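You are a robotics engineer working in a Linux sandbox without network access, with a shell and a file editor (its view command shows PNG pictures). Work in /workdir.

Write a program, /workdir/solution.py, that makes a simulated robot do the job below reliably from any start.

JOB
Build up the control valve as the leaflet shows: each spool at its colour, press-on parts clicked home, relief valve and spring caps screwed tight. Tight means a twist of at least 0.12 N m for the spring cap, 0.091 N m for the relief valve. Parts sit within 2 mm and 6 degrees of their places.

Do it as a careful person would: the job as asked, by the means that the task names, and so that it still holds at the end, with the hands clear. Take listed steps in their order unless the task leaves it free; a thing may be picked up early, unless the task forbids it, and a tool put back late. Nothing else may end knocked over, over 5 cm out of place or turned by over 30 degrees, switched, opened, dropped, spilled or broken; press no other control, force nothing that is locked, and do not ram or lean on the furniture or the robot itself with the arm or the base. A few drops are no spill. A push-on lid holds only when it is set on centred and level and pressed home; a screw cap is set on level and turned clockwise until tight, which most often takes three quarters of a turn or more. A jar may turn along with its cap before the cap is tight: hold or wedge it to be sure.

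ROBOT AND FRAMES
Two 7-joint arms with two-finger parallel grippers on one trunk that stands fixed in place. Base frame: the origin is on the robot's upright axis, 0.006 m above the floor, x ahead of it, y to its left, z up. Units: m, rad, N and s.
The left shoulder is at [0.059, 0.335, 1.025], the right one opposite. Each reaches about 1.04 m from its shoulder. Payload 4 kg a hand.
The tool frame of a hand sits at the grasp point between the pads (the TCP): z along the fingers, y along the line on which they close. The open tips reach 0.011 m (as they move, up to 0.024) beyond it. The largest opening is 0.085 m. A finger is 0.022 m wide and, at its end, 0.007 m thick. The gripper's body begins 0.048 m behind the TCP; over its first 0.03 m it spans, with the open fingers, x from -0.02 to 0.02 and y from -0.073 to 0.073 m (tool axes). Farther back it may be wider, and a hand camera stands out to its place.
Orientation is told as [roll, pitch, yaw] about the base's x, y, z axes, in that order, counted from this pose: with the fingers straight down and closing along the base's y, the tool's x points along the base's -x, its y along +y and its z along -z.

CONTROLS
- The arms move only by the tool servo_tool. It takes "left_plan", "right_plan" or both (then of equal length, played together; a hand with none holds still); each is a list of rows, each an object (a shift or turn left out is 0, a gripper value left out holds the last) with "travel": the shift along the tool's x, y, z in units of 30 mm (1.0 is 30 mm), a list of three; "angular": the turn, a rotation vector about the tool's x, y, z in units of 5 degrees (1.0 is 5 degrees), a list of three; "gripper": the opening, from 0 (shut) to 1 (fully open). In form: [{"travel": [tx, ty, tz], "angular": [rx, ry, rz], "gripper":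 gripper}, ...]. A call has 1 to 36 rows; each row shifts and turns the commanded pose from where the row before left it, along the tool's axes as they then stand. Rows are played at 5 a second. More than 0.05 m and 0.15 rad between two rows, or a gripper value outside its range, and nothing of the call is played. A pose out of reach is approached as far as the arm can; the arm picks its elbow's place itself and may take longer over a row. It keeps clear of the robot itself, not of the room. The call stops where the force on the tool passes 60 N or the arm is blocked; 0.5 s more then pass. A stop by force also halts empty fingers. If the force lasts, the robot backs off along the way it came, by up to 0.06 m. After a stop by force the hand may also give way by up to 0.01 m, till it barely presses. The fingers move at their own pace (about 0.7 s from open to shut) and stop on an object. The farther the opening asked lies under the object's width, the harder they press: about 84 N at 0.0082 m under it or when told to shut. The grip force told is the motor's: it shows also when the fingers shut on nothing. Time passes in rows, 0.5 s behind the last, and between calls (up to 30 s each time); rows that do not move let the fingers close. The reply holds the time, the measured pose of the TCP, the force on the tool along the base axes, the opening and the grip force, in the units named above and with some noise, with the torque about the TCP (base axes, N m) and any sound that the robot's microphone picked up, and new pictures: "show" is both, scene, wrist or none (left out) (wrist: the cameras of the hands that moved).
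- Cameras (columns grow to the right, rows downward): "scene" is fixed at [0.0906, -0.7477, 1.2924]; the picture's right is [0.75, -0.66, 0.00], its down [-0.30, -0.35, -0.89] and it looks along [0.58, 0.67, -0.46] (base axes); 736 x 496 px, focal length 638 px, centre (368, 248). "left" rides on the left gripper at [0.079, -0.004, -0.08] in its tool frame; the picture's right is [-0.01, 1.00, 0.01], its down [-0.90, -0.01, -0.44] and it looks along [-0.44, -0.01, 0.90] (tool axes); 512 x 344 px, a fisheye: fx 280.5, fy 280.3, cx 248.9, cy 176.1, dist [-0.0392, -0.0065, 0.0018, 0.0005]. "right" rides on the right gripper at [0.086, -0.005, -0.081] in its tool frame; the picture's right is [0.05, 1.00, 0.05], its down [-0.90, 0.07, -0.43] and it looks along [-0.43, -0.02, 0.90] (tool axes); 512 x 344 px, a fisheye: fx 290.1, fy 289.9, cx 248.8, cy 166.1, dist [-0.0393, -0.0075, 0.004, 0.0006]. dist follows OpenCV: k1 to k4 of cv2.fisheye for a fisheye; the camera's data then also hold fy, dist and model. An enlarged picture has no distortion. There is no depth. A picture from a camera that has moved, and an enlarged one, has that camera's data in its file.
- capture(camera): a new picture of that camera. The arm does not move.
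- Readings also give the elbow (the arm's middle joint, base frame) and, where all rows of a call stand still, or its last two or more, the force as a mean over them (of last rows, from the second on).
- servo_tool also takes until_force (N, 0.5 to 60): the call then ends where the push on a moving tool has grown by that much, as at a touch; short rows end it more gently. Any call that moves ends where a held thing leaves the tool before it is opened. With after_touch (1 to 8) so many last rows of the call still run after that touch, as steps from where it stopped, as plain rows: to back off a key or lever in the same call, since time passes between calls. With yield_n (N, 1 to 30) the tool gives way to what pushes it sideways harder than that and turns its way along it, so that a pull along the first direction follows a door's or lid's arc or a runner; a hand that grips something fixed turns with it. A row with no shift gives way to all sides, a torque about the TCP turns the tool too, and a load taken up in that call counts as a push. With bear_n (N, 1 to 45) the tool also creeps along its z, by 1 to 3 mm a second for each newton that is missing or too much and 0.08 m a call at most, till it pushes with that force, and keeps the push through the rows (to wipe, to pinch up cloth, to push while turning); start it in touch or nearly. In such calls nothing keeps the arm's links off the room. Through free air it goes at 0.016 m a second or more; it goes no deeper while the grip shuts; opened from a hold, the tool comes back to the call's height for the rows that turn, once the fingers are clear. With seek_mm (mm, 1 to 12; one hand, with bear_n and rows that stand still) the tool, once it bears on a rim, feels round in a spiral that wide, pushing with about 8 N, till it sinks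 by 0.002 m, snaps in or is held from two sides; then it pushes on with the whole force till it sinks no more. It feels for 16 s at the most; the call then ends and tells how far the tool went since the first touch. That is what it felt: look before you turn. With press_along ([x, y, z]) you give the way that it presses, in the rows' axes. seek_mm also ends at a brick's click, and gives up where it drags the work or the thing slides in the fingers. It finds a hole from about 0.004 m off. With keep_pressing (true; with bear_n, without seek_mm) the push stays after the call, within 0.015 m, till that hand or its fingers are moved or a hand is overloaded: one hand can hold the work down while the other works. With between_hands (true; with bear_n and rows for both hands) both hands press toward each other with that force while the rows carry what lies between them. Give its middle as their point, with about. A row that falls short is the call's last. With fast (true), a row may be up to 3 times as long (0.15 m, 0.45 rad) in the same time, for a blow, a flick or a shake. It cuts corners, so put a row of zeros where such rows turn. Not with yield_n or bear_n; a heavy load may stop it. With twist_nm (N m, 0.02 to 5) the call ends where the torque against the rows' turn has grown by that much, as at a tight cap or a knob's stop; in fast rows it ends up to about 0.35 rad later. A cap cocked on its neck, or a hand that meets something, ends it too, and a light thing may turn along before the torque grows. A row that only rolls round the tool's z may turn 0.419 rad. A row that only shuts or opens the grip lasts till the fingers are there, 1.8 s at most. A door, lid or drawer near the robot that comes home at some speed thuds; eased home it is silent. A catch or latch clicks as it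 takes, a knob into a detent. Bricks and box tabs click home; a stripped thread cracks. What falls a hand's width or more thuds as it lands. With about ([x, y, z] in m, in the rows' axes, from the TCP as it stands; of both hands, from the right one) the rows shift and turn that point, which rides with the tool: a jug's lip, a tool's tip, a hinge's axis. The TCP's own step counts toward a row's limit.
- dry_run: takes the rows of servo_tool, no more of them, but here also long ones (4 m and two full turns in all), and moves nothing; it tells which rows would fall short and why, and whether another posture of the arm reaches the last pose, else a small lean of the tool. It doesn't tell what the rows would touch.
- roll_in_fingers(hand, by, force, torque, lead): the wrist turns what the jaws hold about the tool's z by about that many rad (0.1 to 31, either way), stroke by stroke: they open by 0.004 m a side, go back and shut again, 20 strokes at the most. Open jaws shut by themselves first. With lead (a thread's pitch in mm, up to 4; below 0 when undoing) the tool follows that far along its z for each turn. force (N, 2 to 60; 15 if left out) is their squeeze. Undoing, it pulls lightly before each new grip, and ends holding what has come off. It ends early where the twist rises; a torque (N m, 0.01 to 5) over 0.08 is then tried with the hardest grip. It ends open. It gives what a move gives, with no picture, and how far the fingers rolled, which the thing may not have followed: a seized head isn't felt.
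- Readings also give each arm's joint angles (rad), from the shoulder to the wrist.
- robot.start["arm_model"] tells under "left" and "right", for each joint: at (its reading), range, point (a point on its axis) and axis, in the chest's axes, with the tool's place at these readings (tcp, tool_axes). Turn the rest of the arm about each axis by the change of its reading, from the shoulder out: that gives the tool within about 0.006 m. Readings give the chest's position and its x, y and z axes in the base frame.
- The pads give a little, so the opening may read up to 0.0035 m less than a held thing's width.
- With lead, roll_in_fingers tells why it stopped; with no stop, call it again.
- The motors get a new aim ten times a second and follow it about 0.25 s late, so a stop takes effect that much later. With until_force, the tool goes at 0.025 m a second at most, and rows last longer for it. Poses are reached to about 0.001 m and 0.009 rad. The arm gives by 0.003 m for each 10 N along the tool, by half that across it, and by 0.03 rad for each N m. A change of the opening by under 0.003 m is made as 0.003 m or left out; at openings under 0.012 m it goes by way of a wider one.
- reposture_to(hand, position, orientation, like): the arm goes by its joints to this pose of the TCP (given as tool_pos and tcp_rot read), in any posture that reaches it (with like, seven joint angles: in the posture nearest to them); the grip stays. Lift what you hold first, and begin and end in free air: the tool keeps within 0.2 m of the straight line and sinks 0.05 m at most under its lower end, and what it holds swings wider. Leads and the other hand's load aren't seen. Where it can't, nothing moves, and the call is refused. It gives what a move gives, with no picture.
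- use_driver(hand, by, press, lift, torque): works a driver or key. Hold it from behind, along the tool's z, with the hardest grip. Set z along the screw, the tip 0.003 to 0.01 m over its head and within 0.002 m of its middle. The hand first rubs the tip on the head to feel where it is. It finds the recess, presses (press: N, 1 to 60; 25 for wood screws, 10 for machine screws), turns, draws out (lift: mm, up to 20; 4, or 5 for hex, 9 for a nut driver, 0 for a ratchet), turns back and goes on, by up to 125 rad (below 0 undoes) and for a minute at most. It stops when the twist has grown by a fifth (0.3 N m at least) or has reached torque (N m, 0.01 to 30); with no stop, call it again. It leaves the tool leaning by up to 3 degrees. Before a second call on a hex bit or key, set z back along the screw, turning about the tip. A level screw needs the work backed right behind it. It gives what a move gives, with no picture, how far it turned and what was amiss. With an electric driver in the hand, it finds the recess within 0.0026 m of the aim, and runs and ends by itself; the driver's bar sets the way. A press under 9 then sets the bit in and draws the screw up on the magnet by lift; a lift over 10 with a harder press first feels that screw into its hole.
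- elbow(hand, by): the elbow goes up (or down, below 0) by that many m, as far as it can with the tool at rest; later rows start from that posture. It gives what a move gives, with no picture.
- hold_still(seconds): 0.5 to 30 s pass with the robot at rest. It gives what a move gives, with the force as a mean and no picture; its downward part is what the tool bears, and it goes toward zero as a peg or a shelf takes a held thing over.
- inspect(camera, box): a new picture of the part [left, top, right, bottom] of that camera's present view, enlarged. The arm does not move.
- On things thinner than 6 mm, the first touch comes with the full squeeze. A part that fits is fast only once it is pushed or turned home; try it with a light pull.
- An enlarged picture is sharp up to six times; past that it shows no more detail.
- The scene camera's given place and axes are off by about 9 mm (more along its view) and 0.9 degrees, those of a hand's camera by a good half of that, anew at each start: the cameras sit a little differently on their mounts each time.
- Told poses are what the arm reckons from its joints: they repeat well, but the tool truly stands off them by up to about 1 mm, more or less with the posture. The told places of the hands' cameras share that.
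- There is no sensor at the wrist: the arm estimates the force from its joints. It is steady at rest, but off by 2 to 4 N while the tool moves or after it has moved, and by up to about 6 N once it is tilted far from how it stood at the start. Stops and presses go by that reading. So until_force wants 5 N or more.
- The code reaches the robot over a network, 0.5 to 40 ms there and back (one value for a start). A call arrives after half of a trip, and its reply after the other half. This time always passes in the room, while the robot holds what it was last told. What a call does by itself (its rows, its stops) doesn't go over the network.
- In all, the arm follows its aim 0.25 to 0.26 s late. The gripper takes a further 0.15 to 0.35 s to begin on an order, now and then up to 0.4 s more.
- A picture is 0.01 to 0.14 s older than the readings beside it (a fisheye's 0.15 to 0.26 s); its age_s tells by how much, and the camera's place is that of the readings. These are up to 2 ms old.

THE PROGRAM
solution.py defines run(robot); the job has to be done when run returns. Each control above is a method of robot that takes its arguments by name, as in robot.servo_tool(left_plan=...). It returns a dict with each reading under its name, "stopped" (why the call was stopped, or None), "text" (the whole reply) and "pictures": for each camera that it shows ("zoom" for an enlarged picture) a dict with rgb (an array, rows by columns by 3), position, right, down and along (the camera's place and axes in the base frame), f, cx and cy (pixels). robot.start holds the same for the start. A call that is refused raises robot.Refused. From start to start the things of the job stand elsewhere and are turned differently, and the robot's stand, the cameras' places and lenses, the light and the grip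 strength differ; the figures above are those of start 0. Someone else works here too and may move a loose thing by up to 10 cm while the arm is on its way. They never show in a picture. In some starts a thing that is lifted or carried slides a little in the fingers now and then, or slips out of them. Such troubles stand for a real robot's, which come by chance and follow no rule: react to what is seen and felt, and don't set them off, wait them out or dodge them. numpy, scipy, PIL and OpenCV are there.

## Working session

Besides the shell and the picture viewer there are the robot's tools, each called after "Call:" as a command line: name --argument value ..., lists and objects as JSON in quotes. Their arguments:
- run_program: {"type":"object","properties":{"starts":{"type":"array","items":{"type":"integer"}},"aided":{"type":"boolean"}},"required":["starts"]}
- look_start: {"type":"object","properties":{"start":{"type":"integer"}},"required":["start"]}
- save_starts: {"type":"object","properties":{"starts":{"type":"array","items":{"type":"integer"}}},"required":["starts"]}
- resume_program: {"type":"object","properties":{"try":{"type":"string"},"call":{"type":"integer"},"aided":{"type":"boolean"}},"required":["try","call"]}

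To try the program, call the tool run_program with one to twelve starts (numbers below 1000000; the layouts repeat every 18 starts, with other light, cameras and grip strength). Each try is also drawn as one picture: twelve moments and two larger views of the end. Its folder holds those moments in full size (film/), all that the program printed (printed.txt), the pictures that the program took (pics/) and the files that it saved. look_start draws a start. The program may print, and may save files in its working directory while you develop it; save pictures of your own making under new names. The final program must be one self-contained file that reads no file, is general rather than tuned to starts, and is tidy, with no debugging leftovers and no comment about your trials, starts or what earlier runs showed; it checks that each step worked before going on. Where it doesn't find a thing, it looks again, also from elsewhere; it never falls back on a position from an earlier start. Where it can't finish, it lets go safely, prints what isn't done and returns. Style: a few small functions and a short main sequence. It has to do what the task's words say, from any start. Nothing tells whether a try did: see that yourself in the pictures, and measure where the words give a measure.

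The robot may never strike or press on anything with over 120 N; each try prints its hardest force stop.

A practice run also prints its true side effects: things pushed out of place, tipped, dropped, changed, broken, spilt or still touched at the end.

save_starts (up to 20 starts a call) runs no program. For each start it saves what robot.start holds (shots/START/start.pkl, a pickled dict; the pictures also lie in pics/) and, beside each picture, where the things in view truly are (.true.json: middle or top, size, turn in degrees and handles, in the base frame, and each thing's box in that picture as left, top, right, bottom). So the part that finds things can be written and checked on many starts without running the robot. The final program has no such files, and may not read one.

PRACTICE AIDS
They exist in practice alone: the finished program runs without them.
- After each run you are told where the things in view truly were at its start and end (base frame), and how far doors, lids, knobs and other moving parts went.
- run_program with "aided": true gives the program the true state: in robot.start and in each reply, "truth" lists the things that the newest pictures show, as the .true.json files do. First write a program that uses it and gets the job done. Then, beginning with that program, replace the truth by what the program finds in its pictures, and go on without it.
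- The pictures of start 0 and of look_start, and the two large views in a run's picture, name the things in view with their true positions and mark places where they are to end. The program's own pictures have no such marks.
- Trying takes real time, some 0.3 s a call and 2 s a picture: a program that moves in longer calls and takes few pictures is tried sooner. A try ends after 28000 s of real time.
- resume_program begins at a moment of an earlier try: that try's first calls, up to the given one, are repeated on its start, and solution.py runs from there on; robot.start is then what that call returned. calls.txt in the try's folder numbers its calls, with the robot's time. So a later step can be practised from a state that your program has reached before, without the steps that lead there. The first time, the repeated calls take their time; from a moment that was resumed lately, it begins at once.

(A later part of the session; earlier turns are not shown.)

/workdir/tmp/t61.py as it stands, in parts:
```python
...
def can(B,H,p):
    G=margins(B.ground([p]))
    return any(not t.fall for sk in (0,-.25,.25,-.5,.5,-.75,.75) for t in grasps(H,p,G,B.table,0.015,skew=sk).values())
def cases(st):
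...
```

View /workdir/tmp/m.png

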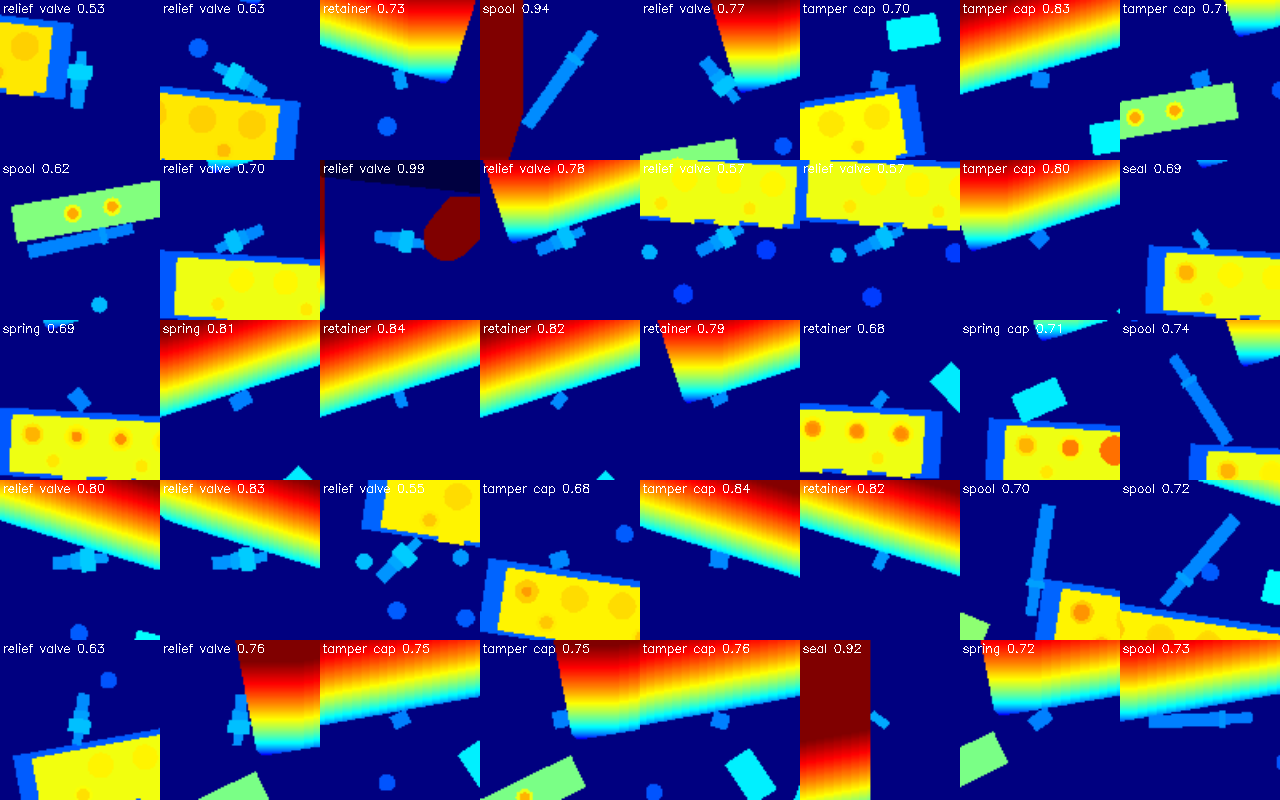

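```bash
cd /workdir && sed -e 's/not t.fall for/t.fall<0.0035 for/' tmp/t61.py > tmp/t62.py && python3 tmp/t62.py && sed -i -e 's/t.fall<0.0035 for/t.fall<0.006 for/' tmp/t62.py && python3 tmp/t62.py
```

```text
[(('relief valve', 'neighbour'), 2), (('relief valve', 'none'), 13), (('relief valve', 'ok'), 33), (('retainer', 'neighbour'), 1), (('retainer', 'none'), 5), (('retainer', 'ok'), 42), (('seal', 'neighbour'), 3), (('seal', 'none'), 3), (('seal', 'ok'), 42), (('spool', 'neighbour'), 1), (('spool', 'none'), 6), (('spool', 'ok'), 41), (('spring', 'none'), 2), (('spring', 'ok'), 46), (('spring cap', 'none'), 1), (('spring cap', 'ok'), 47), (('tamper cap', 'neighbour'), 1), (('tamper cap', 'none'), 5), (('tamper cap', 'ok'), 42)]
[(('relief valve', 'neighbour'), 2), (('relief valve', 'none'), 13), (('relief valve', 'ok'), 33), (('retainer', 'neighbour'), 1), (('retainer', 'none'), 4), (('retainer', 'ok'), 43), (('seal', 'neighbour'), 3), (('seal', 'none'), 3), (('seal', 'ok'), 42), (('spool', 'neighbour'), 1), (('spool', 'none'), 6), (('spool', 'ok'), 41), (('spring', 'none'), 2), (('spring', 'ok'), 46), (('spring cap', 'none'), 1), (('spring cap', 'ok'), 47), (('tamper cap', 'neighbour'), 1), (('tamper cap', 'none'), 4), (('tamper cap', 'ok'), 43)]
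```

```bash
cd /workdir && ls && wc -l src/*.py solution.py && diff -rq src src_v043; cmp solution.py tmp/final_v043.py && echo same
```

```text
__pycache__
dev
pics
runs
shots
solution.py
src
src_v026
src_v032
src_v036
src_v041
src_v043
start0
tmp
    52 src/a_head.py
    64 src/a_zdbg.py
   117 src/b_view.py
   269 src/c_hand.py
   124 src/d_valve.py
   169 src/e_parts.py
   162 src/f_bench.py
   199 src/g_plan.py
    47 src/h_seat.py
    61 src/i_look.py
   343 src/j_work.py
  1502 solution.py
  3109 total
same
```

```bash
cd /workdir && cat src/j_work.py
```

```text
# ---------------------------------------------------------------- the work

THREAD, THREAD_DOUBT = 19.5, 4.5    # rad from where a thread starts to its stop
TWIST_DOUBT = 0.25                  # N m by which a reading of the twist may be off


class Fitter:
    """Works through the leaflet with one hand at a time."""

    def __init__(self, hands):
        body, colours = measure_valve(hands)
        self.hands, self.bench = hands, Bench(body)
        self.seats, self.done = leaflet(colours), []
        self.hand = None        # the hand that is over the bench
        self.origin = None      # the grasp at which its load was taken
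        self.seated = False     # whether the next seat's part already rests in it
        self.surveys = 0
        self.colours = colours  #DBG

    def park(self):
        if self.hand:
            self.travel(self.hand, self.hand.pose(*self.hand.parking))
            self.hand = None

    def travel(self, hand, goal, width=None):
        """Goes there over everything in the way, once the other hand has made room."""
        if hand is not self.hand:
            self.park()
            self.hand = hand
        points = [hand_points(round(opening, 3)) for opening in (hand.width, hand.width if width is None else width)]
        points += hand.load.solids() if hand.load else []
        across, down = clear_way(hand, goal, np.vstack(points), self.bench.ground())
        hand.follow(across, width, settle=False)
        hand.raise_elbow()
        hand.follow(down)

    def survey(self):
        """Maps the bench, each time from somewhere else."""
        shift, views = 0.04 * heading(2.4 * self.surveys) * bool(self.surveys), []
        for hand in self.hands:
            for x, y in ((0.52, 0.12), (0.8, 0.12), (0.8, 0.38), (0.52, 0.38)):
                DBG['note'] = ('survey', self.surveys)  #DBG
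                views.append(overlook(hand, x + shift[0], y * hand.sign + shift[1]))
            hand.unfold()
        self.surveys += 1
        self.bench.chart(views, self.seats[self.seated:])
        dump_bench(self)  #DBG

    def look_at(self, grasp):
        """Measures the part anew from close by."""
        bench, hand, part = self.bench, grasp.hand, grasp.part
        self.travel(hand, vantage(bench, grasp), grasp.opening)
        DBG['note'] = ('look', part.kind.name, part.middle, part.axis, bench.mm, bench.table)  #DBG
        views = [hand.picture(part.along(part.kind.grip[0]), 0.04 + part.kind.length * part.mm / 2)]
        if bench.rise(part) > 0.04:
            seen = racked(views, np.r_[part.middle[:2], bench.table], bench.mm, bench.fixed)
        else:
            spot = np.r_[part.middle[:2], np.vstack(part.solids())[:, 2].min()]
            seen = identify(views, spot, bench.mm, bench.fixed, [part.kind])
            fitted, edges = fit_edges(views, part, bench.fixed)
            seen = fitted if not seen and edges > 0.25 else seen
        if not seen or (seen.kind, seen.colour) != (part.kind, part.colour):
            raise Trouble("it is no longer where it was")
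        log('seen', (seen.middle - part.middle) * 1000, seen.axis, truth_near(seen.middle))  #DBG
        part.middle, part.axis = seen.middle, seen.axis

    def pick(self, grasp):
        hand, part, above, (place, angles) = grasp.hand, grasp.part, grasp.pose(0.035), grasp.pose()
        if np.linalg.norm((hand.place - place)[:2]) < 0.006 and np.linalg.norm(hand.angles - above[1]) < 0.1:
            hand.follow(between(hand.aim, above, 0.025), grasp.opening)
        else:
            self.travel(hand, above, grasp.opening)
        if hand.lower(place) and hand.lower(place) and hand.place[2] > place[2] + 0.003:
            raise Trouble("the fingers came down on something")
        middle = (place + attitude(angles) @ grasp.hold.middle - hand.place) @ hand.axes * [1, 0, 1]
        hand.grip(grasp.hold.width - part.kind.squeeze)
        say(hand, f'gripped {grasp.hold.width:.4f} off {(middle - grasp.hold.middle) * 1000}')  #DBG
        if not (hand.pinching if grasp.skew else hand.grips(grasp.hold.width)):
            hand.grip(grasp.opening)
            raise Trouble("the fingers did not close on it")
        hand.load, self.origin = replace(part, middle=middle, axis=grasp.hold.axis), grasp
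        self.bench.loose.remove(part)
        check_load(hand, 'gripped')  #DBG

    def set_down(self, grasp, part, rise, leeway=0.0035):
        """Lowers the load into the place of `part`, feeling for the way in; tells whether it got there."""
        hand = grasp.hand
        grasp = replace(grasp, part=part, hold=replace(grasp.hold, middle=hand.load.middle))
        self.travel(hand, grasp.pose(rise))
        check_load(hand, 'carried')  #DBG
        hand.go(hand.aim[0] + (part.along(0) - hand.held().along(0)) * [1, 1, 0])
        log('foot off', (part.along(0) - hand.held().along(0)) * 1000)  #DBG
        z = grasp.pose()[0][2]
        hand.lower(np.r_[hand.aim[0][:2], z - 0.009])
        for force in (8, 15):
            if hand.place[2] > z + leeway:
                hand.seek(force)
                hand.lower(np.r_[hand.aim[0][:2], z - 0.009])
        log(f'set down {(hand.place[2] - z) * 1000:.1f}', hand.stopped)  #DBG
        return -0.006 < hand.place[2] - z < leeway

    def release(self, grasp):
        grasp.hand.load = None
        grasp.hand.grip(grasp.opening)

    def relay(self, grasp):
        """Leaves the load at a rest on the bench, or back where it was taken."""
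        if not self.set_down(grasp, grasp.part, self.bench.rise(grasp.part)) and grasp is not self.origin:
            raise Trouble("something is in the way on the bench")
        self.release(grasp)
        self.bench.loose.append(grasp.part)

    def move_aside(self, parts):
        """Moves the handiest of these parts to a roomy spot, if a hand can."""
        goals = rests(self.bench, self.hands, parts[0])
        for skew in (0, -0.25, 0.25, -0.5, 0.5, -0.75, 0.75):
            _, take, leave = cheapest([takes(self.bench, self.hands, part, skew) for part in parts], goals)
            if take:
                log('NOTE move aside', parts[0].kind.name, skew)  #DBG
                self.look_at(take)
                self.pick(take)
                return self.relay(leave)

    def make_room(self):
        """Moves the parts that the spools would wall in to where there is room."""
        bench = self.bench
        to_come = [solid for seat in self.seats for solid in seat.part(bench.body, seat.home).solids()]
        later = margins(Ground(bench.scenery.heights, to_come))
        for part in [part for part in bench.loose if part.kind in (SPRING, RETAINER, CAP)]:
            if not grasps(self.hands, part, later, bench.table, 0.02):
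                self.move_aside([part])

    def bring(self, seat):
        """Moves a part for this seat into it, or a stage nearer."""
        bench = self.bench
        parts = list(filter(seat.suits, bench.loose))
        if not parts:
            raise Trouble("it does not show on the bench")
        take, _ = next_move(bench, self.hands, parts, seat)
        self.look_at(take)
        take, leave = next_move(bench, self.hands, [take.part], seat)
        self.pick(take)
        if leave.part.middle[2] < bench.table + 0.05:
            return self.relay(leave)
        if not self.set_down(leave, seat.part(self.hand.body, seat.rest), seat.rise(bench), seat.leeway):
            raise Trouble("it does not go in")
        if seat.twist and self.clicks() < 0:
            raise Trouble("it has knocked a part under it loose")
        self.release(leave)
        self.note_fitted(seat)

    def stand_over(self, seat, height, width, lift):
        """Brings an upright hand's fingertips `lift` above that height; returns its place there and the free yaws."""
        ground = self.bench.scenery.widened(0.008)
        for hand in sorted(self.hands, key=lambda hand: hand is not self.hand):
            place = hand.body.at(seat.where + height * UP) + tip_length(width) * UP
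            yaws = free_yaws(hand, place + 0.02 * UP, width, ground)
            if len(yaws) > 16:
                yaw = yaws[-1] if width else np.clip(hand.aim[1][0], yaws[0], yaws[-1])
                self.travel(hand, (place + lift * UP, tilted(yaw)), width)
                return place, yaws
        raise Trouble("no hand can stand upright over it")

    def clicks(self):
        return sum(hand.clicks for hand in self.hands)

    def feel(self, seat, clicks=0):
        """Touches the top and presses till so many clicks are heard; tells how far it then stands proud.

        A part that still has far to go is only pressed lightly, since the hand would strike hard if it gave way.
        """
        place, _ = self.stand_over(seat, seat.top, 0, 0.015)
        hand, above = self.hand, self.hand.aim
        hand.lower(place - 0.006 * UP)
        for force, way_to_go in ((15, 0.008), (25, 0.003), (35, 0.0024), (41, 0.0022)):
            if self.clicks() < clicks and -0.003 < hand.place[2] - place[2] < way_to_go:
                hand.press(force)
        proud = hand.place[2] - place[2]
        if hand.force[2] > 10:
            hand.press(5)
        hand.go(*above, settle=False)
        log(f'felt {proud * 1000:.1f} clicked', self.clicks() == clicks)  #DBG
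        return proud

    def pinch(self, seat):
        """Centres the part on its seat by closing the fingers on it crosswise; tells whether it is there."""
        kind = seat.kind
        width = 2 * kind.radius_at(kind.grip[0]) * self.bench.mm
        place, yaws = self.stand_over(seat, seat.rest + kind.grip[0], width + 0.014, 0.03)
        hand = self.hand
        hand.lower(place)
        for yaw in yaws[-1] - np.array([0, TURN / 4]):
            hand.turn(between(hand.aim, (hand.aim[0], tilted(yaw)), turn=0.4))
            hand.grip(width - kind.squeeze)
            say(hand, 'pinch')  #DBG
            found = hand.grips(width)
            hand.grip(width + 0.014)
        return found

    def bears(self, twist, shut):
        """Whether the part, gripped anew and turned by small steps, bears this twist."""
        hand = self.hand
        place, (yaw, _, _) = hand.aim
        hand.grip(shut)
        for step in np.cumsum(np.linspace(0.02, 0.06, 8)):
            hand.turn([(place, tilted(yaw - step))])
            log(f'wring {step:.2f} went {yaw - hand.angles[0]:.3f} twist {hand.twist - DBG["idle"]:.2f} idle {DBG["idle"]:.2f}')  #DBG
            if hand.twist > twist:
                return True
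        return False

    def screw(self, seat):
        """Turns the part clockwise till it is tight. Strokes are whole sixths of a turn, to suit a hexagon."""
        width = 2 * seat.kind.radius * self.bench.mm
        wide, shut, sink = width + 0.007, width - seat.kind.squeeze, (seat.rest - seat.home) * self.bench.mm * UP
        start, yaws = self.stand_over(seat, seat.rest + seat.kind.grip[1] - 7, width + 0.012, 0.014)
        hand, first, idle = self.hand, yaws[-1], []
        span = (first - yaws[0] - 0.3) // (TURN / 6) * TURN / 6

        def pose(angle):
            return start - sink * min((seat.turned + angle) / THREAD, 1), tilted(first - angle)

        if hand.lower(pose(0)[0]):
            raise Trouble("the fingers came down on it")
        for _ in range(int(THREAD / span) + 12):
            idle.append(hand.twist)
            hand.grip(shut)
            if not hand.grips(width):
                hand.grip(wide)
                raise Trouble("the fingers did not close on it")
            stroke, pace = (span, 0.4) if seat.turned + span < THREAD - THREAD_DOUBT else (min(span, TURN / 3), 0.06)
            hand.turn(between(pose(0), pose(stroke), turn=pace), twist_nm=0.4)
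            stopped = hand.stopped
            seat.turned += first - hand.angles[0]
            hand.grip(wide)
            idle.append(hand.twist)
            if stopped or seat.turned > THREAD + THREAD_DOUBT:
                DBG['idle'] = np.mean(idle)  #DBG
                tight = self.bears(np.mean(idle) + seat.twist + TWIST_DOUBT, shut)
                hand.grip(wide)
                if tight:
                    log(f'TIGHT after {seat.turned:.1f}')  #DBG
                    return
            hand.turn(between((pose(0)[0], tilted(hand.aim[1][0])), pose(0), turn=0.4))
        raise Trouble("its thread does not take")

    def fasten(self, seat):
        """Screws or presses the part home, and does so again if it stands proud or has not clicked."""
        for leeway in (0.001, 0.0015, 0.002):
            if seat.twist:
                self.screw(seat)
            proud = self.feel(seat, seat.clicks) if seat.clicks or seat.twist or self.clicks() < 0 else 0
            if abs(proud) < leeway and self.clicks() >= seat.clicks:
                return
            if proud < -0.003:
                self.note_fitted(None)
                raise Trouble("it is not in its seat")
            if seat.clicks and proud > 0.002:
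                self.pinch(seat)
        raise Trouble("it is not home")

    def note_fitted(self, resting):
        """Notes the parts that are done, and the seat, if any, in which a part rests unfastened."""
        body, self.seated = self.bench.body, bool(resting)
        self.bench.fitted = [seat.part(body, seat.home) for seat in self.done]
        self.bench.fitted += [resting.part(body, resting.rest)] if resting else []

    def occupied(self, seat):
        """Feels whether a part rests in the seat: by its width where the spool stands out of it, else by its top."""
        if seat.kind is SPRING:
            return self.pinch(seat)
        return -0.0008 < self.feel(seat) < (seat.rest - seat.home) * self.bench.mm + 0.004

    def take_stock(self, seat):
        """Maps the bench, presses home what came loose, and feels whether a missing part has got into its seat."""
        self.withdraw()
        self.survey()
        under = [other for other in self.done if (other.where == seat.where).all()]
        if not self.seated and under and self.clicks() < 0:
            self.feel(under[-1])
        if not self.seated and sum(map(seat.suits, self.bench.loose)) < sum(map(seat.suits, self.seats)):
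            if self.occupied(seat):
                self.note_fitted(seat)
            log('NOTE stock: seated', self.seated)  #DBG

    def fit_next(self):
        """Fits the leaflet's next part; after any mishap the bench is mapped anew and it is tried again."""
        seat = self.seats[0]
        log('=====', seat)  #DBG
        for hand in self.hands:
            hand.clicks = hand.setbacks = 0
        for attempt in range(8):
            try:
                if attempt or not self.surveys:
                    self.take_stock(seat)
                if seat.kind is SPOOL:
                    self.make_room()
                if attempt in (2, 4, 6) and not self.seated and any(map(seat.suits, self.bench.loose)):
                    self.move_aside(list(filter(seat.suits, self.bench.loose)))
                for _ in range(5):
                    if not self.seated:
                        self.bring(seat)
                if self.seated:
                    self.fasten(seat)
                    self.done.append(self.seats.pop(0))
                    return self.note_fitted(None)
            except Trouble as trouble:
                log('TROUBLE', seat, trouble)  #DBG
                print(f"{seat}: {trouble}")
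        raise Trouble(f"the {seat} could not be fitted")

    def withdraw(self):
        """Puts back what is still in the fingers and takes the hand away."""
        if self.hand and self.hand.load:
            self.relay(self.origin)
        self.park()

    def finish(self):
        """Gets the hands clear; what cannot be put back is set down below the hand."""
        for last in (False, False, True):
            with contextlib.suppress(Trouble):
                if last and self.hand.load:
                    self.hand.lower(np.r_[self.hand.place[:2], self.bench.table])
                    self.release(self.origin)
                return self.withdraw()


def run(robot):
    robot = Spy(robot)  #DBG
    hands = [Hand(robot, side) for side in ("right", "left")]
    fitter = None
    try:
        for hand in hands:
            hand.unfold()
        fitter = Fitter(hands)
        while fitter.seats:
            fitter.fit_next()
        print("The valve is built up.")
    except Trouble as trouble:
        print(f"Stopped: {trouble}. Not done: {', '.join(map(str, fitter.seats)) if fitter else 'all of it'}.")
    if fitter:
        fitter.finish()
        verify(fitter)  #DBG
```

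```bash
cd /workdir && cat src/g_plan.py
```

```text
# ---------------------------------------------------------------- choosing grasps and ways

RELAY = 3.0     # the cost of setting a part down and taking it anew


@dataclass(frozen=True, eq=False)
class Hold:
    """How a part sits in the fingers: its middle and axis in the tool's axes."""
    middle: np.ndarray
    axis: np.ndarray
    lean: float
    width: float
    cost: float

    def place(self, part, square, skewed):
        """Where the TCP goes if the hand is turned about its fingertips from the axes `square` to `skewed`."""
        return part.middle - square @ self.middle + 0.02 * (square - skewed)[:, 2]


@dataclass
class Grasp:
    """A way for a hand to take a part where it is, or to leave it there from `fall` above."""
    part: Part
    hand: Hand
    hold: Hold
    yaw: float
    tilt: float
    skew: float
    opening: float
    fall: float
    cost: float

    def pose(self, lift=0.0):
        angles = tilted(self.yaw + self.skew, self.tilt)
        place = self.hold.place(self.part, attitude(tilted(self.yaw, self.tilt)), attitude(angles))
        return self.hand.pose(place + (self.fall + lift) * UP, angles)


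def holds_across(kind, mm, axis, lean):
    """Holds across the part's nearer end: with the pads centred, and shifted so that their corners clear the bench."""
    (low, high), length, radius = np.array(kind.grip) * mm, kind.length * mm, kind.radius * mm
    way, (sine, _, cosine) = 1 if axis[2] < 0.01 else -1, abs(axis)

    def width_from(height):
        return 2 * mm * kind.radius_at((length / 2 + way * (np.arange(height, high, 0.0005) - length / 2)) / mm).max()

    width = width_from((low + high) / 2)
    outward = np.array([np.copysign(cosine, way * axis[0]), 0, sine])
    centred = min(0.008, (high - low) / 2) * sine + PAD * cosine
    if sine < 0.2:
        shifted = centred + np.array([-0.007, -0.005, 0.005, 0.007])
    else:
        shifted = np.clip([radius - 0.0025, radius - 0.0055], 0.004, centred)
    for beyond in {centred, *shifted}:
        spare = 2 * PAD * cosine - beyond
        corner = min(low, high - 0.005 - (spare * sine / cosine if spare > 0 else -spare * cosine / sine))
        if width_from(corner + max(spare - 0.7 * radius, 0) * sine / cosine - 0.0015) < width + 0.002:
            middle = outward * (PAD * cosine - beyond) + way * axis * (length / 2 - corner - PAD * sine)
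            yield Hold(middle + tip_length(width) * UP, axis, lean, width, 200 * abs(centred - beyond))


@functools.cache
def holds(kind, mm):
    """Holds at every lean: across the part, and for turning it, end to end or on a plug's flange."""
    length, radius, found = kind.length * mm, kind.radius * mm, []
    for lean in np.radians(np.arange(-175, 181, 5)):
        axis = np.array([np.sin(lean), 0, -np.cos(lean)])
        found += holds_across(kind, mm, axis, lean)
        if kind is PLUG:
            middle = (tip_length(2 * radius) - 0.003) * UP + 2.2 * mm * axis
            found += [Hold(middle + [x, 0, 0], axis, lean, 2 * radius, 2 + 100 * abs(x))
                      for x in np.arange(-3, 4) * 0.002]
        elif kind not in (SPOOL, RELIEF):
            middle = (tip_length(length) - radius / 3) * UP
            found += [Hold(middle + [x, 0, 0], np.array([0, side, 0]), lean, length, 2 + 100 * abs(x))
                      for side in (-1, 1) for x in (-0.007, 0, 0.007)]
    return found


def margins(ground):
    return [ground.widened(margin) for margin in (0.002, 0.006, 0.014)]


def better(grasp, known):
    rival = known.get((grasp.hand, grasp.hold))
    return grasp.cost < (rival.cost if rival else np.inf)


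def grasps(hands, part, grounds, floor, rise, easy_tilt=0.6, skew=0.0):
    """For each hand and hold, the best grasp at which the hand has room and can rise straight up."""
    best = {}
    count = 24 if abs(part.axis[2]) > 0.9 else 4
    for yaw in np.arctan2(part.axis[1], part.axis[0]) + np.arange(count) * TURN / count:
        ahead, aside = heading(yaw) @ part.axis, heading(yaw + np.pi / 2) @ part.axis
        pitch = np.arctan2(ahead, part.axis[2] + abs(aside))
        for hold in holds(part.kind, part.mm):
            tilt = wrap(hold.lean + pitch)
            if abs(aside - hold.axis[1]) > 0.02 or not -0.9 < tilt < 1.15:
                continue
            axes = attitude(tilted(yaw + skew, tilt))
            place = hold.place(part, attitude(tilted(yaw, tilt)) if skew else axes, axes)
            fall = max(0, floor + 0.0015 - place[2] - np.min(hand_points(hold.width) @ axes[2]))
            for slack, cost in ((0.016, 0), (0.008, 0.7)):
                opening = min(hold.width + slack + 0.016 * abs(skew), OPEN)
                points = place + fall * UP + hand_points(opening) @ axes.T
                tight, snug, roomy = (ground.clearance(points) - 0.001 for ground in grounds)
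                if tight < 0 or fall > 0.007:
                    continue
                cost += hold.cost + (tilt / easy_tilt) ** 2 + 2.5 * (snug < 0) + 0.6 * (roomy < 0) + 400 * fall
                for hand in hands:
                    effort = (hand.strain(place + rise * UP, axes) + hand.strain(place, axes)) / 2
                    effort += 0.05 * abs(yaw % TURN - hand.aim[1][0]) + 2 * hand.setbacks
                    grasp = Grasp(part, hand, hold, yaw, tilt, skew, opening, fall, cost + effort)
                    lifted = (points + grasp.pose(lift)[0] - place for lift in (0.06, 0.09, 0.12))
                    if better(grasp, best) and (roomy > 0 or min(map(grounds[0].clearance, lifted)) > 0):
                        best[hand, hold] = grasp
                if roomy >= 0:
                    break
    return best


def cheapest(sources, goals):
    """The cost and the two grasps of the best move from one of these sources to one of these goals."""
    pairs = [(take.cost + goal[key].cost, take, goal[key]) for source, goal in itertools.product(sources, goals)
             for key, take in source.items() if key in goal and not take.fall]
    return min(pairs, key=lambda pair: pair[0], default=(np.inf, None, None))


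def takes(bench, hands, part, skew=0.0):
    """The grasps that take the part where it is; at a skew, the closing fingers turn it square."""
    return grasps(hands, part, margins(bench.ground([part])), bench.table, bench.rise(part), skew=skew)


def rests(bench, hands, part):
    """The grasps at free spots of the bench, for each way in which the part could rest there."""
    grounds = margins(bench.ground([part]))
    axes = [UP] * (part.kind not in (SPOOL, RELIEF)) + list(CIRCLE[::5]) * int(part.axis[2] < 0.9)
    return [grasps(hands, part.resting(spot, axis), grounds, bench.table, 0.03)
            for spot in bench.free_spots([part]) for axis in axes]


def next_move(bench, hands, parts, seat):
    """How to take which of these parts and where to leave it: in its seat, or at a rest on the way there."""
    grounds = margins(bench.ground(seat.stack(bench)))
    leaves = grasps(hands, seat.part(bench.body, seat.rest), grounds, 0, seat.rise(bench), easy_tilt=0.35)
    sources = [takes(bench, hands, part) for part in parts]
    move = cheapest(sources, [leaves])
    if move[0] > RELAY + 0.5:
        for relay in rests(bench, hands, min(parts, key=lambda part: part.axis[2])) * 3:
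            to_go = RELAY + cheapest([relay], [leaves])[0]
            for key, grasp in relay.items():
                grasp = replace(grasp, cost=grasp.cost + to_go)
                if better(grasp, leaves):
                    leaves[key] = grasp
        move = cheapest(sources, [leaves])
    if move[0] == np.inf:
        raise Trouble("no hand can take it there")
    log('MOVE', parts[0].kind.name, move[1].hand.side, f'cost {move[0]:.1f} lean {np.degrees(move[1].hold.lean):.0f} hc {move[1].hold.cost:.1f}', *[f'| {g.part.middle.round(3)} ax {g.part.axis.round(1)} yaw {g.yaw % TURN:.2f} tilt {np.degrees(g.tilt):.0f} c {g.cost:.1f} fall {g.fall*1000:.0f} open {(g.opening-g.hold.width)*1000:.0f}' for g in move[1:]])  #DBG
    return move[1:]


def vantage(bench, grasp):
    """A pose above the grasp, raised or turned as far as it takes for the camera to see the part."""
    hand, part, ground = grasp.hand, grasp.part, bench.ground([grasp.part])
    tight, choices = bench.ground().widened(0.002), [(2.0, grasp.pose(0.07))]
    ring, tilt = part.ring(part.kind.grip[0], part.kind.radius), np.clip(grasp.tilt, -0.36, 0.36)
    for lift, turn in itertools.product((0.07, 0.13, 0.2), (0, -0.8, 0.8, -1.6, 1.6, -2.4, 2.4)):
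        place, angles = hand.pose(grasp.pose()[0] + lift * UP, tilted(grasp.yaw + turn, tilt))
        axes = attitude(angles)
        if hand.strain(place, axes) < np.inf and tight.clearance(place + hand_points(grasp.opening) @ axes.T) > 0.005:
            hidden = ground.hides(ring, place + axes @ hand.camera_place).mean()
            aside = abs((part.middle - place) @ axes[:, 1])
            choices.append((hidden + min(20 * aside, 0.6) + lift + 0.1 * abs(turn), (place, angles)))
    return min(choices, key=lambda choice: choice[0])[1]


def free_yaws(hand, place, width, ground):
    """The longest run of yaws through which the upright hand can turn at this place."""
    yaws, points = hand.easy_yaw(place) + np.linspace(-2.4, 2.4, 49), hand_points(width)
    runs, _ = ndimage.label([hand.strain(place, axes) < np.inf and ground.clearance(place + points @ axes.T) > 0
                             for axes in map(attitude, map(tilted, yaws))])
    return yaws[runs == np.argmax(np.bincount(runs, minlength=2)[1:]) + 1]


def clear_way(hand, goal, points, ground):
    """The lowest way on which these points of the tool keep well clear: up and across, then down to the goal."""
    def raised(pose, level):
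        return np.maximum(pose[0], [-1, -1, level]), pose[1]

    roomy, gap = ground.widened(0.014), 0.022 if hand.load else 0.012
    for level in np.arange(min(hand.aim[0][2], goal[0][2]), 1.25, 0.01):
        start, end = raised(hand.aim, level), raised(goal, level)
        up = hand.line(hand.aim, start, 0.025)
        if all(roomy.clearance(place + points @ attitude(angles).T) > gap
               for place, angles in up[-1:] + hand.line(start, end, 0.01, 0.07)):
            return up + up[-1:] + hand.line(start, end), hand.line(end, goal, 0.025)
    raise Trouble("there is no clear way")
```

```bash
cd /workdir && cat src/f_bench.py src/e_parts.py | head -340
```

```text
# ---------------------------------------------------------------- the bench

MAP_X, MAP_Y = np.arange(0.1, 1.15, CELL), np.arange(-0.75, 0.75, CELL)
RACK = np.array([(-100, 100), (-22, 22), (0, 69)])
SLOTS = np.outer([-1.5, -0.5, 0.5, 1.5], [49.85, 0, 0])


def cells(points):
    return (points[..., :2] - [MAP_X[0], MAP_Y[0]]) / CELL


class Ground:
    """A map of heights."""

    def __init__(self, heights, solids=()):
        tops = np.zeros((len(MAP_X), len(MAP_Y)), np.float32)
        for solid in sorted(solids, key=lambda solid: solid[:, 2].max()):
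            cv2.fillConvexPoly(tops, cv2.convexHull(np.int32(cells(solid)[:, ::-1] * 16)), solid[:, 2].max(), shift=4)
        self.heights = np.maximum(tops, np.float32(heights))

    def under(self, points):
        i, j = np.moveaxis(np.int64(cells(points) + 0.5), -1, 0)
        return self.heights[i.clip(0, len(MAP_X) - 1), j.clip(0, len(MAP_Y) - 1)]

    def clearance(self, points):
        return np.min(points[..., 2] - self.under(points))

    def widened(self, margin):
        size = 2 * round(margin / CELL) + 1
        return Ground(cv2.dilate(self.heights, cv2.getStructuringElement(cv2.MORPH_ELLIPSE, (size, size))))

    def hides(self, points, eye):
        rays = points + (eye - points) * np.linspace(0.005, 0.5, 30)[:, None, None]
        return np.any(rays[..., 2] < self.under(rays) - 0.002, 0)


def share(views, tint, z, solids=()):
    """For each cell of the map at that height: in what share of the pictures it has this tint; NaN if in none."""
    grid, seen, tinted = level_grid(MAP_X, MAP_Y, z), 0, 0
    for view in views:
        free = view.free & ~ndimage.binary_dilation(view.cover(solids), iterations=2)
        state = view.within(free * (1 + np.uint8(view.tints[tint])), grid)
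        seen, tinted = seen + (state > 0), tinted + (state > 1)
    return tinted / np.where(seen, seen, np.nan)


def find_rack(light, table, mm):
    """The rack, by its top in a map of what is light."""
    fits = []
    for yaw in np.radians(np.arange(0, 180, 2)):
        outline = Body(np.zeros(3), yaw, mm).at(corners(RACK))[:, 1::-1] / CELL + 70
        inside = np.float32(filled((141, 141), [outline]))
        rim = cv2.dilate(inside, None, iterations=4) - inside
        inside -= cv2.erode(inside, None, iterations=5)
        _, score, _, (j, i) = cv2.minMaxLoc(cv2.filter2D(light, -1, inside / inside.sum() - 1.2 * rim / rim.sum()))
        fits.append((score, yaw, MAP_X[i], MAP_Y[j]))
    score, yaw, x, y = max(fits)
    log('rack', np.array([score, yaw, x, y]))  #DBG
    if score < 0.25:
        raise Trouble("the rack does not show")
    return Body(np.array([x, y, table]), yaw, mm)


def racked(views, slot, mm, ground):
    """The spool or relief valve that stands in this slot, or None."""
    spool, as_spool = fit_edges(views, Part(SPOOL, slot + 70.2 * mm * UP, UP, mm), ground)
    valve, as_valve = fit_edges(views, Part(RELIEF, slot + 74 * mm * UP, UP, mm), ground)
    spool.colour = paint_at(views, np.vstack([spool.ring(97.8, 8.5), spool.ring(95, 9.5)]))
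    log('slot', spool.colour, round(as_spool, 2), round(as_valve, 2), (spool.middle - slot)[:2], (valve.middle - slot)[:2])  #DBG
    likeness, part = (as_spool, spool) if spool.colour and as_spool > as_valve else (as_valve, valve)
    return replace(part, likeness=0.3 + likeness) if likeness > 0.31 else None


def hull(mask):
    return filled(mask.shape, [np.argwhere(mask)[:, ::-1]])


def furniture(covered):
    """Heights of the large things: the leaflet leans back from its foot, the others stand upright."""
    heights = np.zeros(covered.shape)
    for _, mask in blobs(covered, 250, np.inf):
        mask = hull(mask)
        depth = ndimage.maximum_filter1d(np.cumsum(mask, 0), 41, axis=1) * CELL
        heights = np.maximum(heights, mask * (np.minimum(2.3 * depth, 0.27) if mask.sum() > 4000 else 0.27))
    return heights


def matches(seats, parts):
    """For each seat, the likeliest part that suits it and is not yet taken, or None."""
    found = []
    for seat in seats:
        suited = [part for part in parts if seat.suits(part) and part not in found]
        found.append(max(suited, key=lambda part: part.likeness, default=None))
    return found


class Bench:
    """What is known of the bench: the fixed things, the loose parts and the parts already fitted."""

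    def __init__(self, body):
        self.body, self.mm = body, body.mm
        self.table = body.origin[2] - 105 * body.mm
        self.loose, self.fitted = [], []

    def chart(self, views, seats):
        """Maps it all anew from pictures taken from high above, looking for the parts for these seats."""
        wood = [mask for _, mask in blobs(share(views, "wood", self.table) > 0.5, 500, np.inf)]
        if not wood:
            raise Trouble("the bench top does not show")
        self.top = ndimage.binary_erosion(hull(max(wood, key=np.sum)), iterations=2)
        light = np.nan_to_num(share(views, "light", self.table + RACK[2, 1] * self.mm), nan=1)
        rack = find_rack(np.float32(np.where(self.top, light, 1)), self.table, self.mm)
        self.blocks = self.body.solids() + [rack.at(corners(RACK))]
        self.fixed = Ground(self.table, self.blocks)
        self.loose = list(filter(None, (racked(views, slot, self.mm, self.fixed) for slot in rack.at(SLOTS))))
        for limit in (0.25, 0.45, 0.7):
            self.search(views, seats, self.covered(views, limit), self.table)
        fitted = [solid for part in self.fitted for solid in part.solids()]
        for kind, z in itertools.product(self.missing(seats), np.unique(self.fixed.heights)[1:]):
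            tinted = ndimage.binary_opening(share(views, kind.tint, z + 0.005, fitted) > 0.7)
            self.search(views, seats, tinted & (self.fixed.heights == z), z)
        self.scenery = Ground(self.table + furniture(self.covered(views, 0.25)), self.blocks)

    def missing(self, seats):
        return {seat.kind for seat, part in zip(seats, matches(seats, self.loose)) if not part}

    def search(self, views, seats, mask, z):
        """Looks for the missing parts in the patches of this map, resting at that height."""
        kinds = self.missing(seats)
        for (j, i), _ in blobs(mask, 20, 2000):
            part = identify(views, np.array([MAP_X[round(i)], MAP_Y[round(j)], z]), self.mm, self.fixed, kinds)
            if part and all(np.linalg.norm(part.middle - other.middle) > 0.012 for other in self.loose + self.fitted):
                self.loose.append(part)
        self.loose = list(filter(None, matches(seats, self.loose)))

    def covered(self, views, limit):
        """Where something not yet known covers the bench top."""
        known = self.blocks + [solid for part in self.loose + self.fitted for solid in part.solids()]
        mask = self.top & (share(views, "wood", self.table + 0.005, known) < limit)
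        mask = ndimage.binary_opening(ndimage.binary_fill_holes(ndimage.binary_closing(mask)), iterations=2)
        for _, large in blobs(mask, 4000, np.inf):
            mask |= np.maximum.accumulate(large)
        return mask

    def ground(self, without=()):
        """The heights of everything but these parts."""
        parts = [part for part in self.loose + self.fitted if part not in without]
        return Ground(self.scenery.heights, [solid for part in parts for solid in part.solids()])

    def rise(self, part):
        """How far the part has to be lifted to be free of the rack or body that it stands in."""
        return max(0.015, self.fixed.under(part.middle) - part.along(0)[2] + 0.02)

    def free_spots(self, without):
        """The roomiest spot in each of several parts of the bench top."""
        room = ndimage.distance_transform_edt(self.top & (self.ground(without).heights < self.table + 0.002)) * CELL
        grid = level_grid(MAP_X, MAP_Y, self.table)
        for x, y in ((0.46, -0.08), (0.46, 0.08), (0.55, -0.25), (0.55, 0.25), (0.66, -0.42), (0.66, 0.42)):
            merit = np.minimum(room, 0.1) - 3 * np.linalg.norm(grid - [x, y, self.table], axis=-1) ** 2 - (room < 0.04)
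            yield grid.reshape(-1, 3)[np.argmax(merit)]


# ---------------------------------------------------------------- the loose parts

@dataclass(frozen=True)
class Kind:
    """A round part. Its profile, from the foot up, and its further edges are (height, radius) pairs."""
    name: str
    tint: str
    profile: tuple
    grip: tuple             # the heights between which the pads take it
    rings: tuple = ()
    knurl: tuple = ()       # heights at which a knurl tells its top
    squeeze: float = 0.0035  # m by which the jaws close under its width
    slope: float = 0.0      # rad by which its axis rises when it lies on its side

    @property
    def length(self):
        return self.profile[-1][0]

    @property
    def radius(self):
        return max(radius for _, radius in self.profile)

    def radius_at(self, heights):
        return np.interp(heights, *zip(*self.profile), left=0, right=0)


PLUG = Kind("port plug", "pale", ((0, 7.8), (8.2, 8.2), (8.2, 10.9), (10.4, 10.9), (10.4, 7), (22.2, 7), (23, 6.2)),
            grip=(13.5, 22.2), slope=-0.31)
RELIEF = Kind("relief valve", "grey",
              ((0, 7), (22, 7), (22, 9), (33.6, 9), (33.6, 13.4), (47.6, 13.4), (47.6, 5), (64, 5)),
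              grip=(37, 47.6), squeeze=0.0045, slope=0.085)
TAMPER = Kind("tamper cap", "orange", ((0, 8.9), (18.6, 8.9), (20, 7.5)), grip=(6, 18.6), rings=((0, 5.3), (14.8, 8.9)))
SEAL = Kind("seal", "green", ((0, 11.8), (10, 11.8)), grip=(4, 10), rings=((0, 8.3), (10, 8.3)), squeeze=0.0042)
SPOOL = Kind("spool", "grey", ((0, 7.5), (91.8, 7.5), (91.8, 10.3), (97.8, 10.3), (97.8, 5.9), (131, 5.9), (132, 4.9)),
             grip=(104, 131), squeeze=0.008, slope=0.03)
SPRING = Kind("spring", "wiry", ((0, 8.5), (1, 9), (24.8, 9), (25.8, 8.5)), grip=(10, 24.8),
              rings=((0, 6.9), (25.8, 6.9)))
RETAINER = Kind("retainer", "amber", ((0, 9.9), (11.3, 9.9), (12.1, 9.2)), grip=(3, 11.3), rings=((0, 6.2),))
CAP = Kind("spring cap", "grey", ((0, 18.4), (60, 18.4), (61.4, 17)), grip=(30, 60), rings=((0, 15.6), (57.3, 18.4)),
           knurl=(45, 48, 51, 54), squeeze=0.008)
KINDS = PLUG, RELIEF, TAMPER, SEAL, SPOOL, SPRING, RETAINER, CAP  #DBG


@dataclass(eq=False)
class Part:
    """`axis` points from the part's foot to its top; `mm` is the length of one mm of its kind."""
    kind: Kind
    middle: np.ndarray
    axis: np.ndarray
    mm: float
    colour: str = ""
    likeness: float = 1.0

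    def along(self, height):
        return self.middle + self.axis * (height - self.kind.length / 2) * self.mm

    def frame(self, toward):
        front = unit(toward - (toward @ self.axis) * self.axis)
        return np.array([front, np.cross(self.axis, front), self.axis])

    def ring(self, height, radius):
        return self.along(height) + radius * self.mm * CIRCLE @ self.frame(np.eye(3)[np.argmin(abs(self.axis))])

    def solids(self):
        return [np.vstack(pair) for pair in itertools.pairwise(self.ring(*step) for step in self.kind.profile)]

    def resting(self, spot, axis):
        """The same part as it would stand or lie on that spot."""
        kind = self.kind
        if abs(axis[2]) < 0.5:
            axis = np.cos(kind.slope) * unit(axis * [1, 1, 0]) + np.sin(kind.slope) * UP
        rise = max(radius * np.hypot(*axis[:2]) + (kind.length / 2 - z) * axis[2] for z, radius in kind.profile)
        return replace(self, middle=spot + rise * self.mm * UP, axis=axis)

    def outline(self, eye):
        """Points on the edges that show from `eye`, and the edges' directions there."""
        frame = self.frame(eye - self.middle)
        eye = frame @ (eye - self.along(0)) / self.mm
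        kind = self.kind
        points = [CIRCLE * radius + z * UP for z, radius in kind.profile + kind.rings]
        runs = [np.cross(UP, CIRCLE)] * len(points)
        heights = np.arange(0.7, kind.length - 1, 1.5)
        radii = kind.radius_at(heights)
        forward = np.minimum(radii / eye[0], 1)
        points += [np.c_[radii * forward, side * radii * np.sqrt(1 - forward ** 2), heights] for side in (-1, 1)]
        runs += [np.tile(UP, (len(line), 1)) for line in points[len(runs):]]
        points, runs = np.vstack(points), np.vstack(runs)
        rays = points + (eye - points) / np.linalg.norm(eye) * np.geomspace(0.6, 60, 14)[:, None, None]
        hidden = np.any(np.hypot(rays[..., 0], rays[..., 1]) < kind.radius_at(rays[..., 2]) - 0.1, 0)
        return self.along(0) + self.mm * points[~hidden] @ frame, runs[~hidden] @ frame


def fit_edges(views, part, ground, shifts=np.eye(3)[:2], span=0.004):
    """Shifts the part, and turns it if it lies, till its edges are those of the pictures; also tells how well."""
    spin = UP * (abs(part.axis[2]) < 0.5)
    steps = np.array(list(itertools.product((0, -1, 1, -2, 2), repeat=len(shifts) + int(spin[2]))))
    lever = max(part.kind.length / 2, part.kind.radius) * part.mm
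    for step in span / 2 ** np.arange(1, np.log2(span / 0.0001)):
        moves = step * steps[:, :len(shifts)] @ np.array(shifts)
        turns = Rotation.from_rotvec(step / lever * steps[:, -1:] * spin).as_matrix()
        strengths = []
        for view in views:
            points, runs = part.outline(view.place)
            shown = view.shows(points) & ~ground.hides(points, view.place)
            points = (points[shown] - part.middle) @ turns.transpose(0, 2, 1) + part.middle + moves[:, None]
            strengths.append(view.edges(points, runs[shown] @ turns.transpose(0, 2, 1), 0.5 * step))
        strengths = np.hstack(strengths)
        best = np.argmax(strengths.sum(1))
        part = replace(part, middle=part.middle + moves[best], axis=turns[best] @ part.axis)
    return part, strengths[best].sum() / (len(strengths[best]) + 10)


def fit_tint(views, part, span):
    """Shifts the part to where its tint fills its outline and ends there; also tells how well."""
    half = int((span + np.hypot(part.kind.length / 2, part.kind.radius) * part.mm * 1.3) / CELL) + 3
    line = np.arange(-half, half + 1) * CELL
    grid = level_grid(line, line, 0) + part.middle
    corners, scores = np.vstack(part.solids()), 0
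    for view in views:
        rays = corners - view.place
        shadow = view.place + rays * (part.middle[2] - view.place[2]) / rays[:, 2:]
        inside = np.float32(filled(grid.shape[:2], [(shadow - grid[0, 0])[:, 1::-1] / CELL]))
        core, rim = cv2.erode(inside, None), cv2.dilate(inside, None) - inside
        tint = np.where(view.shows(grid), view.within(view.tints[part.kind.tint], grid), 0.3)
        scores = scores + cv2.filter2D(tint, -1, core / core.sum() - rim / rim.sum()) / len(views)
    scores[np.linalg.norm(grid - part.middle, axis=-1) > span] = -1
    best = np.unravel_index(np.argmax(cv2.blur(scores, (3, 3))), scores.shape)
    return replace(part, middle=grid[best]), scores[best]


def marking(views, part):
    """From -1 to 1: whether the part's knurl shows where it should."""
    found = []
    for view, height in itertools.product(views, part.kind.knurl):
        points = part.ring(height, part.kind.radius)
        facing = (points - part.along(height)) / (part.kind.radius * part.mm)
        shown = view.shows(points) & (facing @ unit(view.place - part.along(height)) > 0.3)
        found += list(view.detail(points)[shown])
    return np.tanh(np.log(np.mean(found) / 0.009 + 0.01)) if len(found) > 10 else 0.0


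def paint_at(views, points):
    """The spool colour that these points have, if any."""
    seen = np.vstack([view.colours(points)[view.shows(points)] for view in views] + [np.zeros(3)])
    count, name = max((mask.sum(), name) for name, mask in paints(seen).items())
    return name if count > 0.2 * len(seen) else ""


def identify(views, spot, mm, ground, kinds):
    """The part that rests at this spot, on whichever face, or None."""
    near = level_grid(np.arange(-5, 6) * CELL, np.arange(-5, 6) * CELL, 0.008) + spot
    views = [view for view in views if view.shows(spot) and not ground.hides(near[5], view.place)[5]]
    found = []
    for kind in kinds:
        if not any(view.within(view.tints[kind.tint], near).mean() > 0.2 for view in views):
            continue
        part, span = Part(kind, spot, UP, mm), max(0.008, 0.3 * kind.length * mm)
        lying = [fit_tint(views, part.resting(spot, axis), span) for axis in CIRCLE[:20:1 if kind.length > 30 else 2]]
        for part, fill in (fit_tint(views, part.resting(spot, UP), span), max(lying, key=lambda fit: fit[1])):
            for way in ((1,) if kind in (SEAL, SPRING) else (1, -1)) * int(fill > 0.25):
                fitted, edges = fit_edges(views, part.resting(np.r_[part.middle[:2], spot[2]], way * part.axis), ground)
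                found.append((edges + 0.3 * fill + 0.06 * marking(views, fitted) + 0.02 * fitted.axis[2], fitted))
    log('identify', spot[:2], len(views), *[f"| {f[1].kind.name} {f[1].axis[2]:.0f} {f[0]:.2f}" for f in sorted(found, key=lambda f: -f[0])[:3]])  #DBG
    score, part = max(found, key=lambda fit: fit[0], default=(0, None))
    if score < 0.55:
        return None
    return replace(part, likeness=score, colour=paint_at(views, part.ring(95, 9)) if part.kind is SPOOL else "")
```

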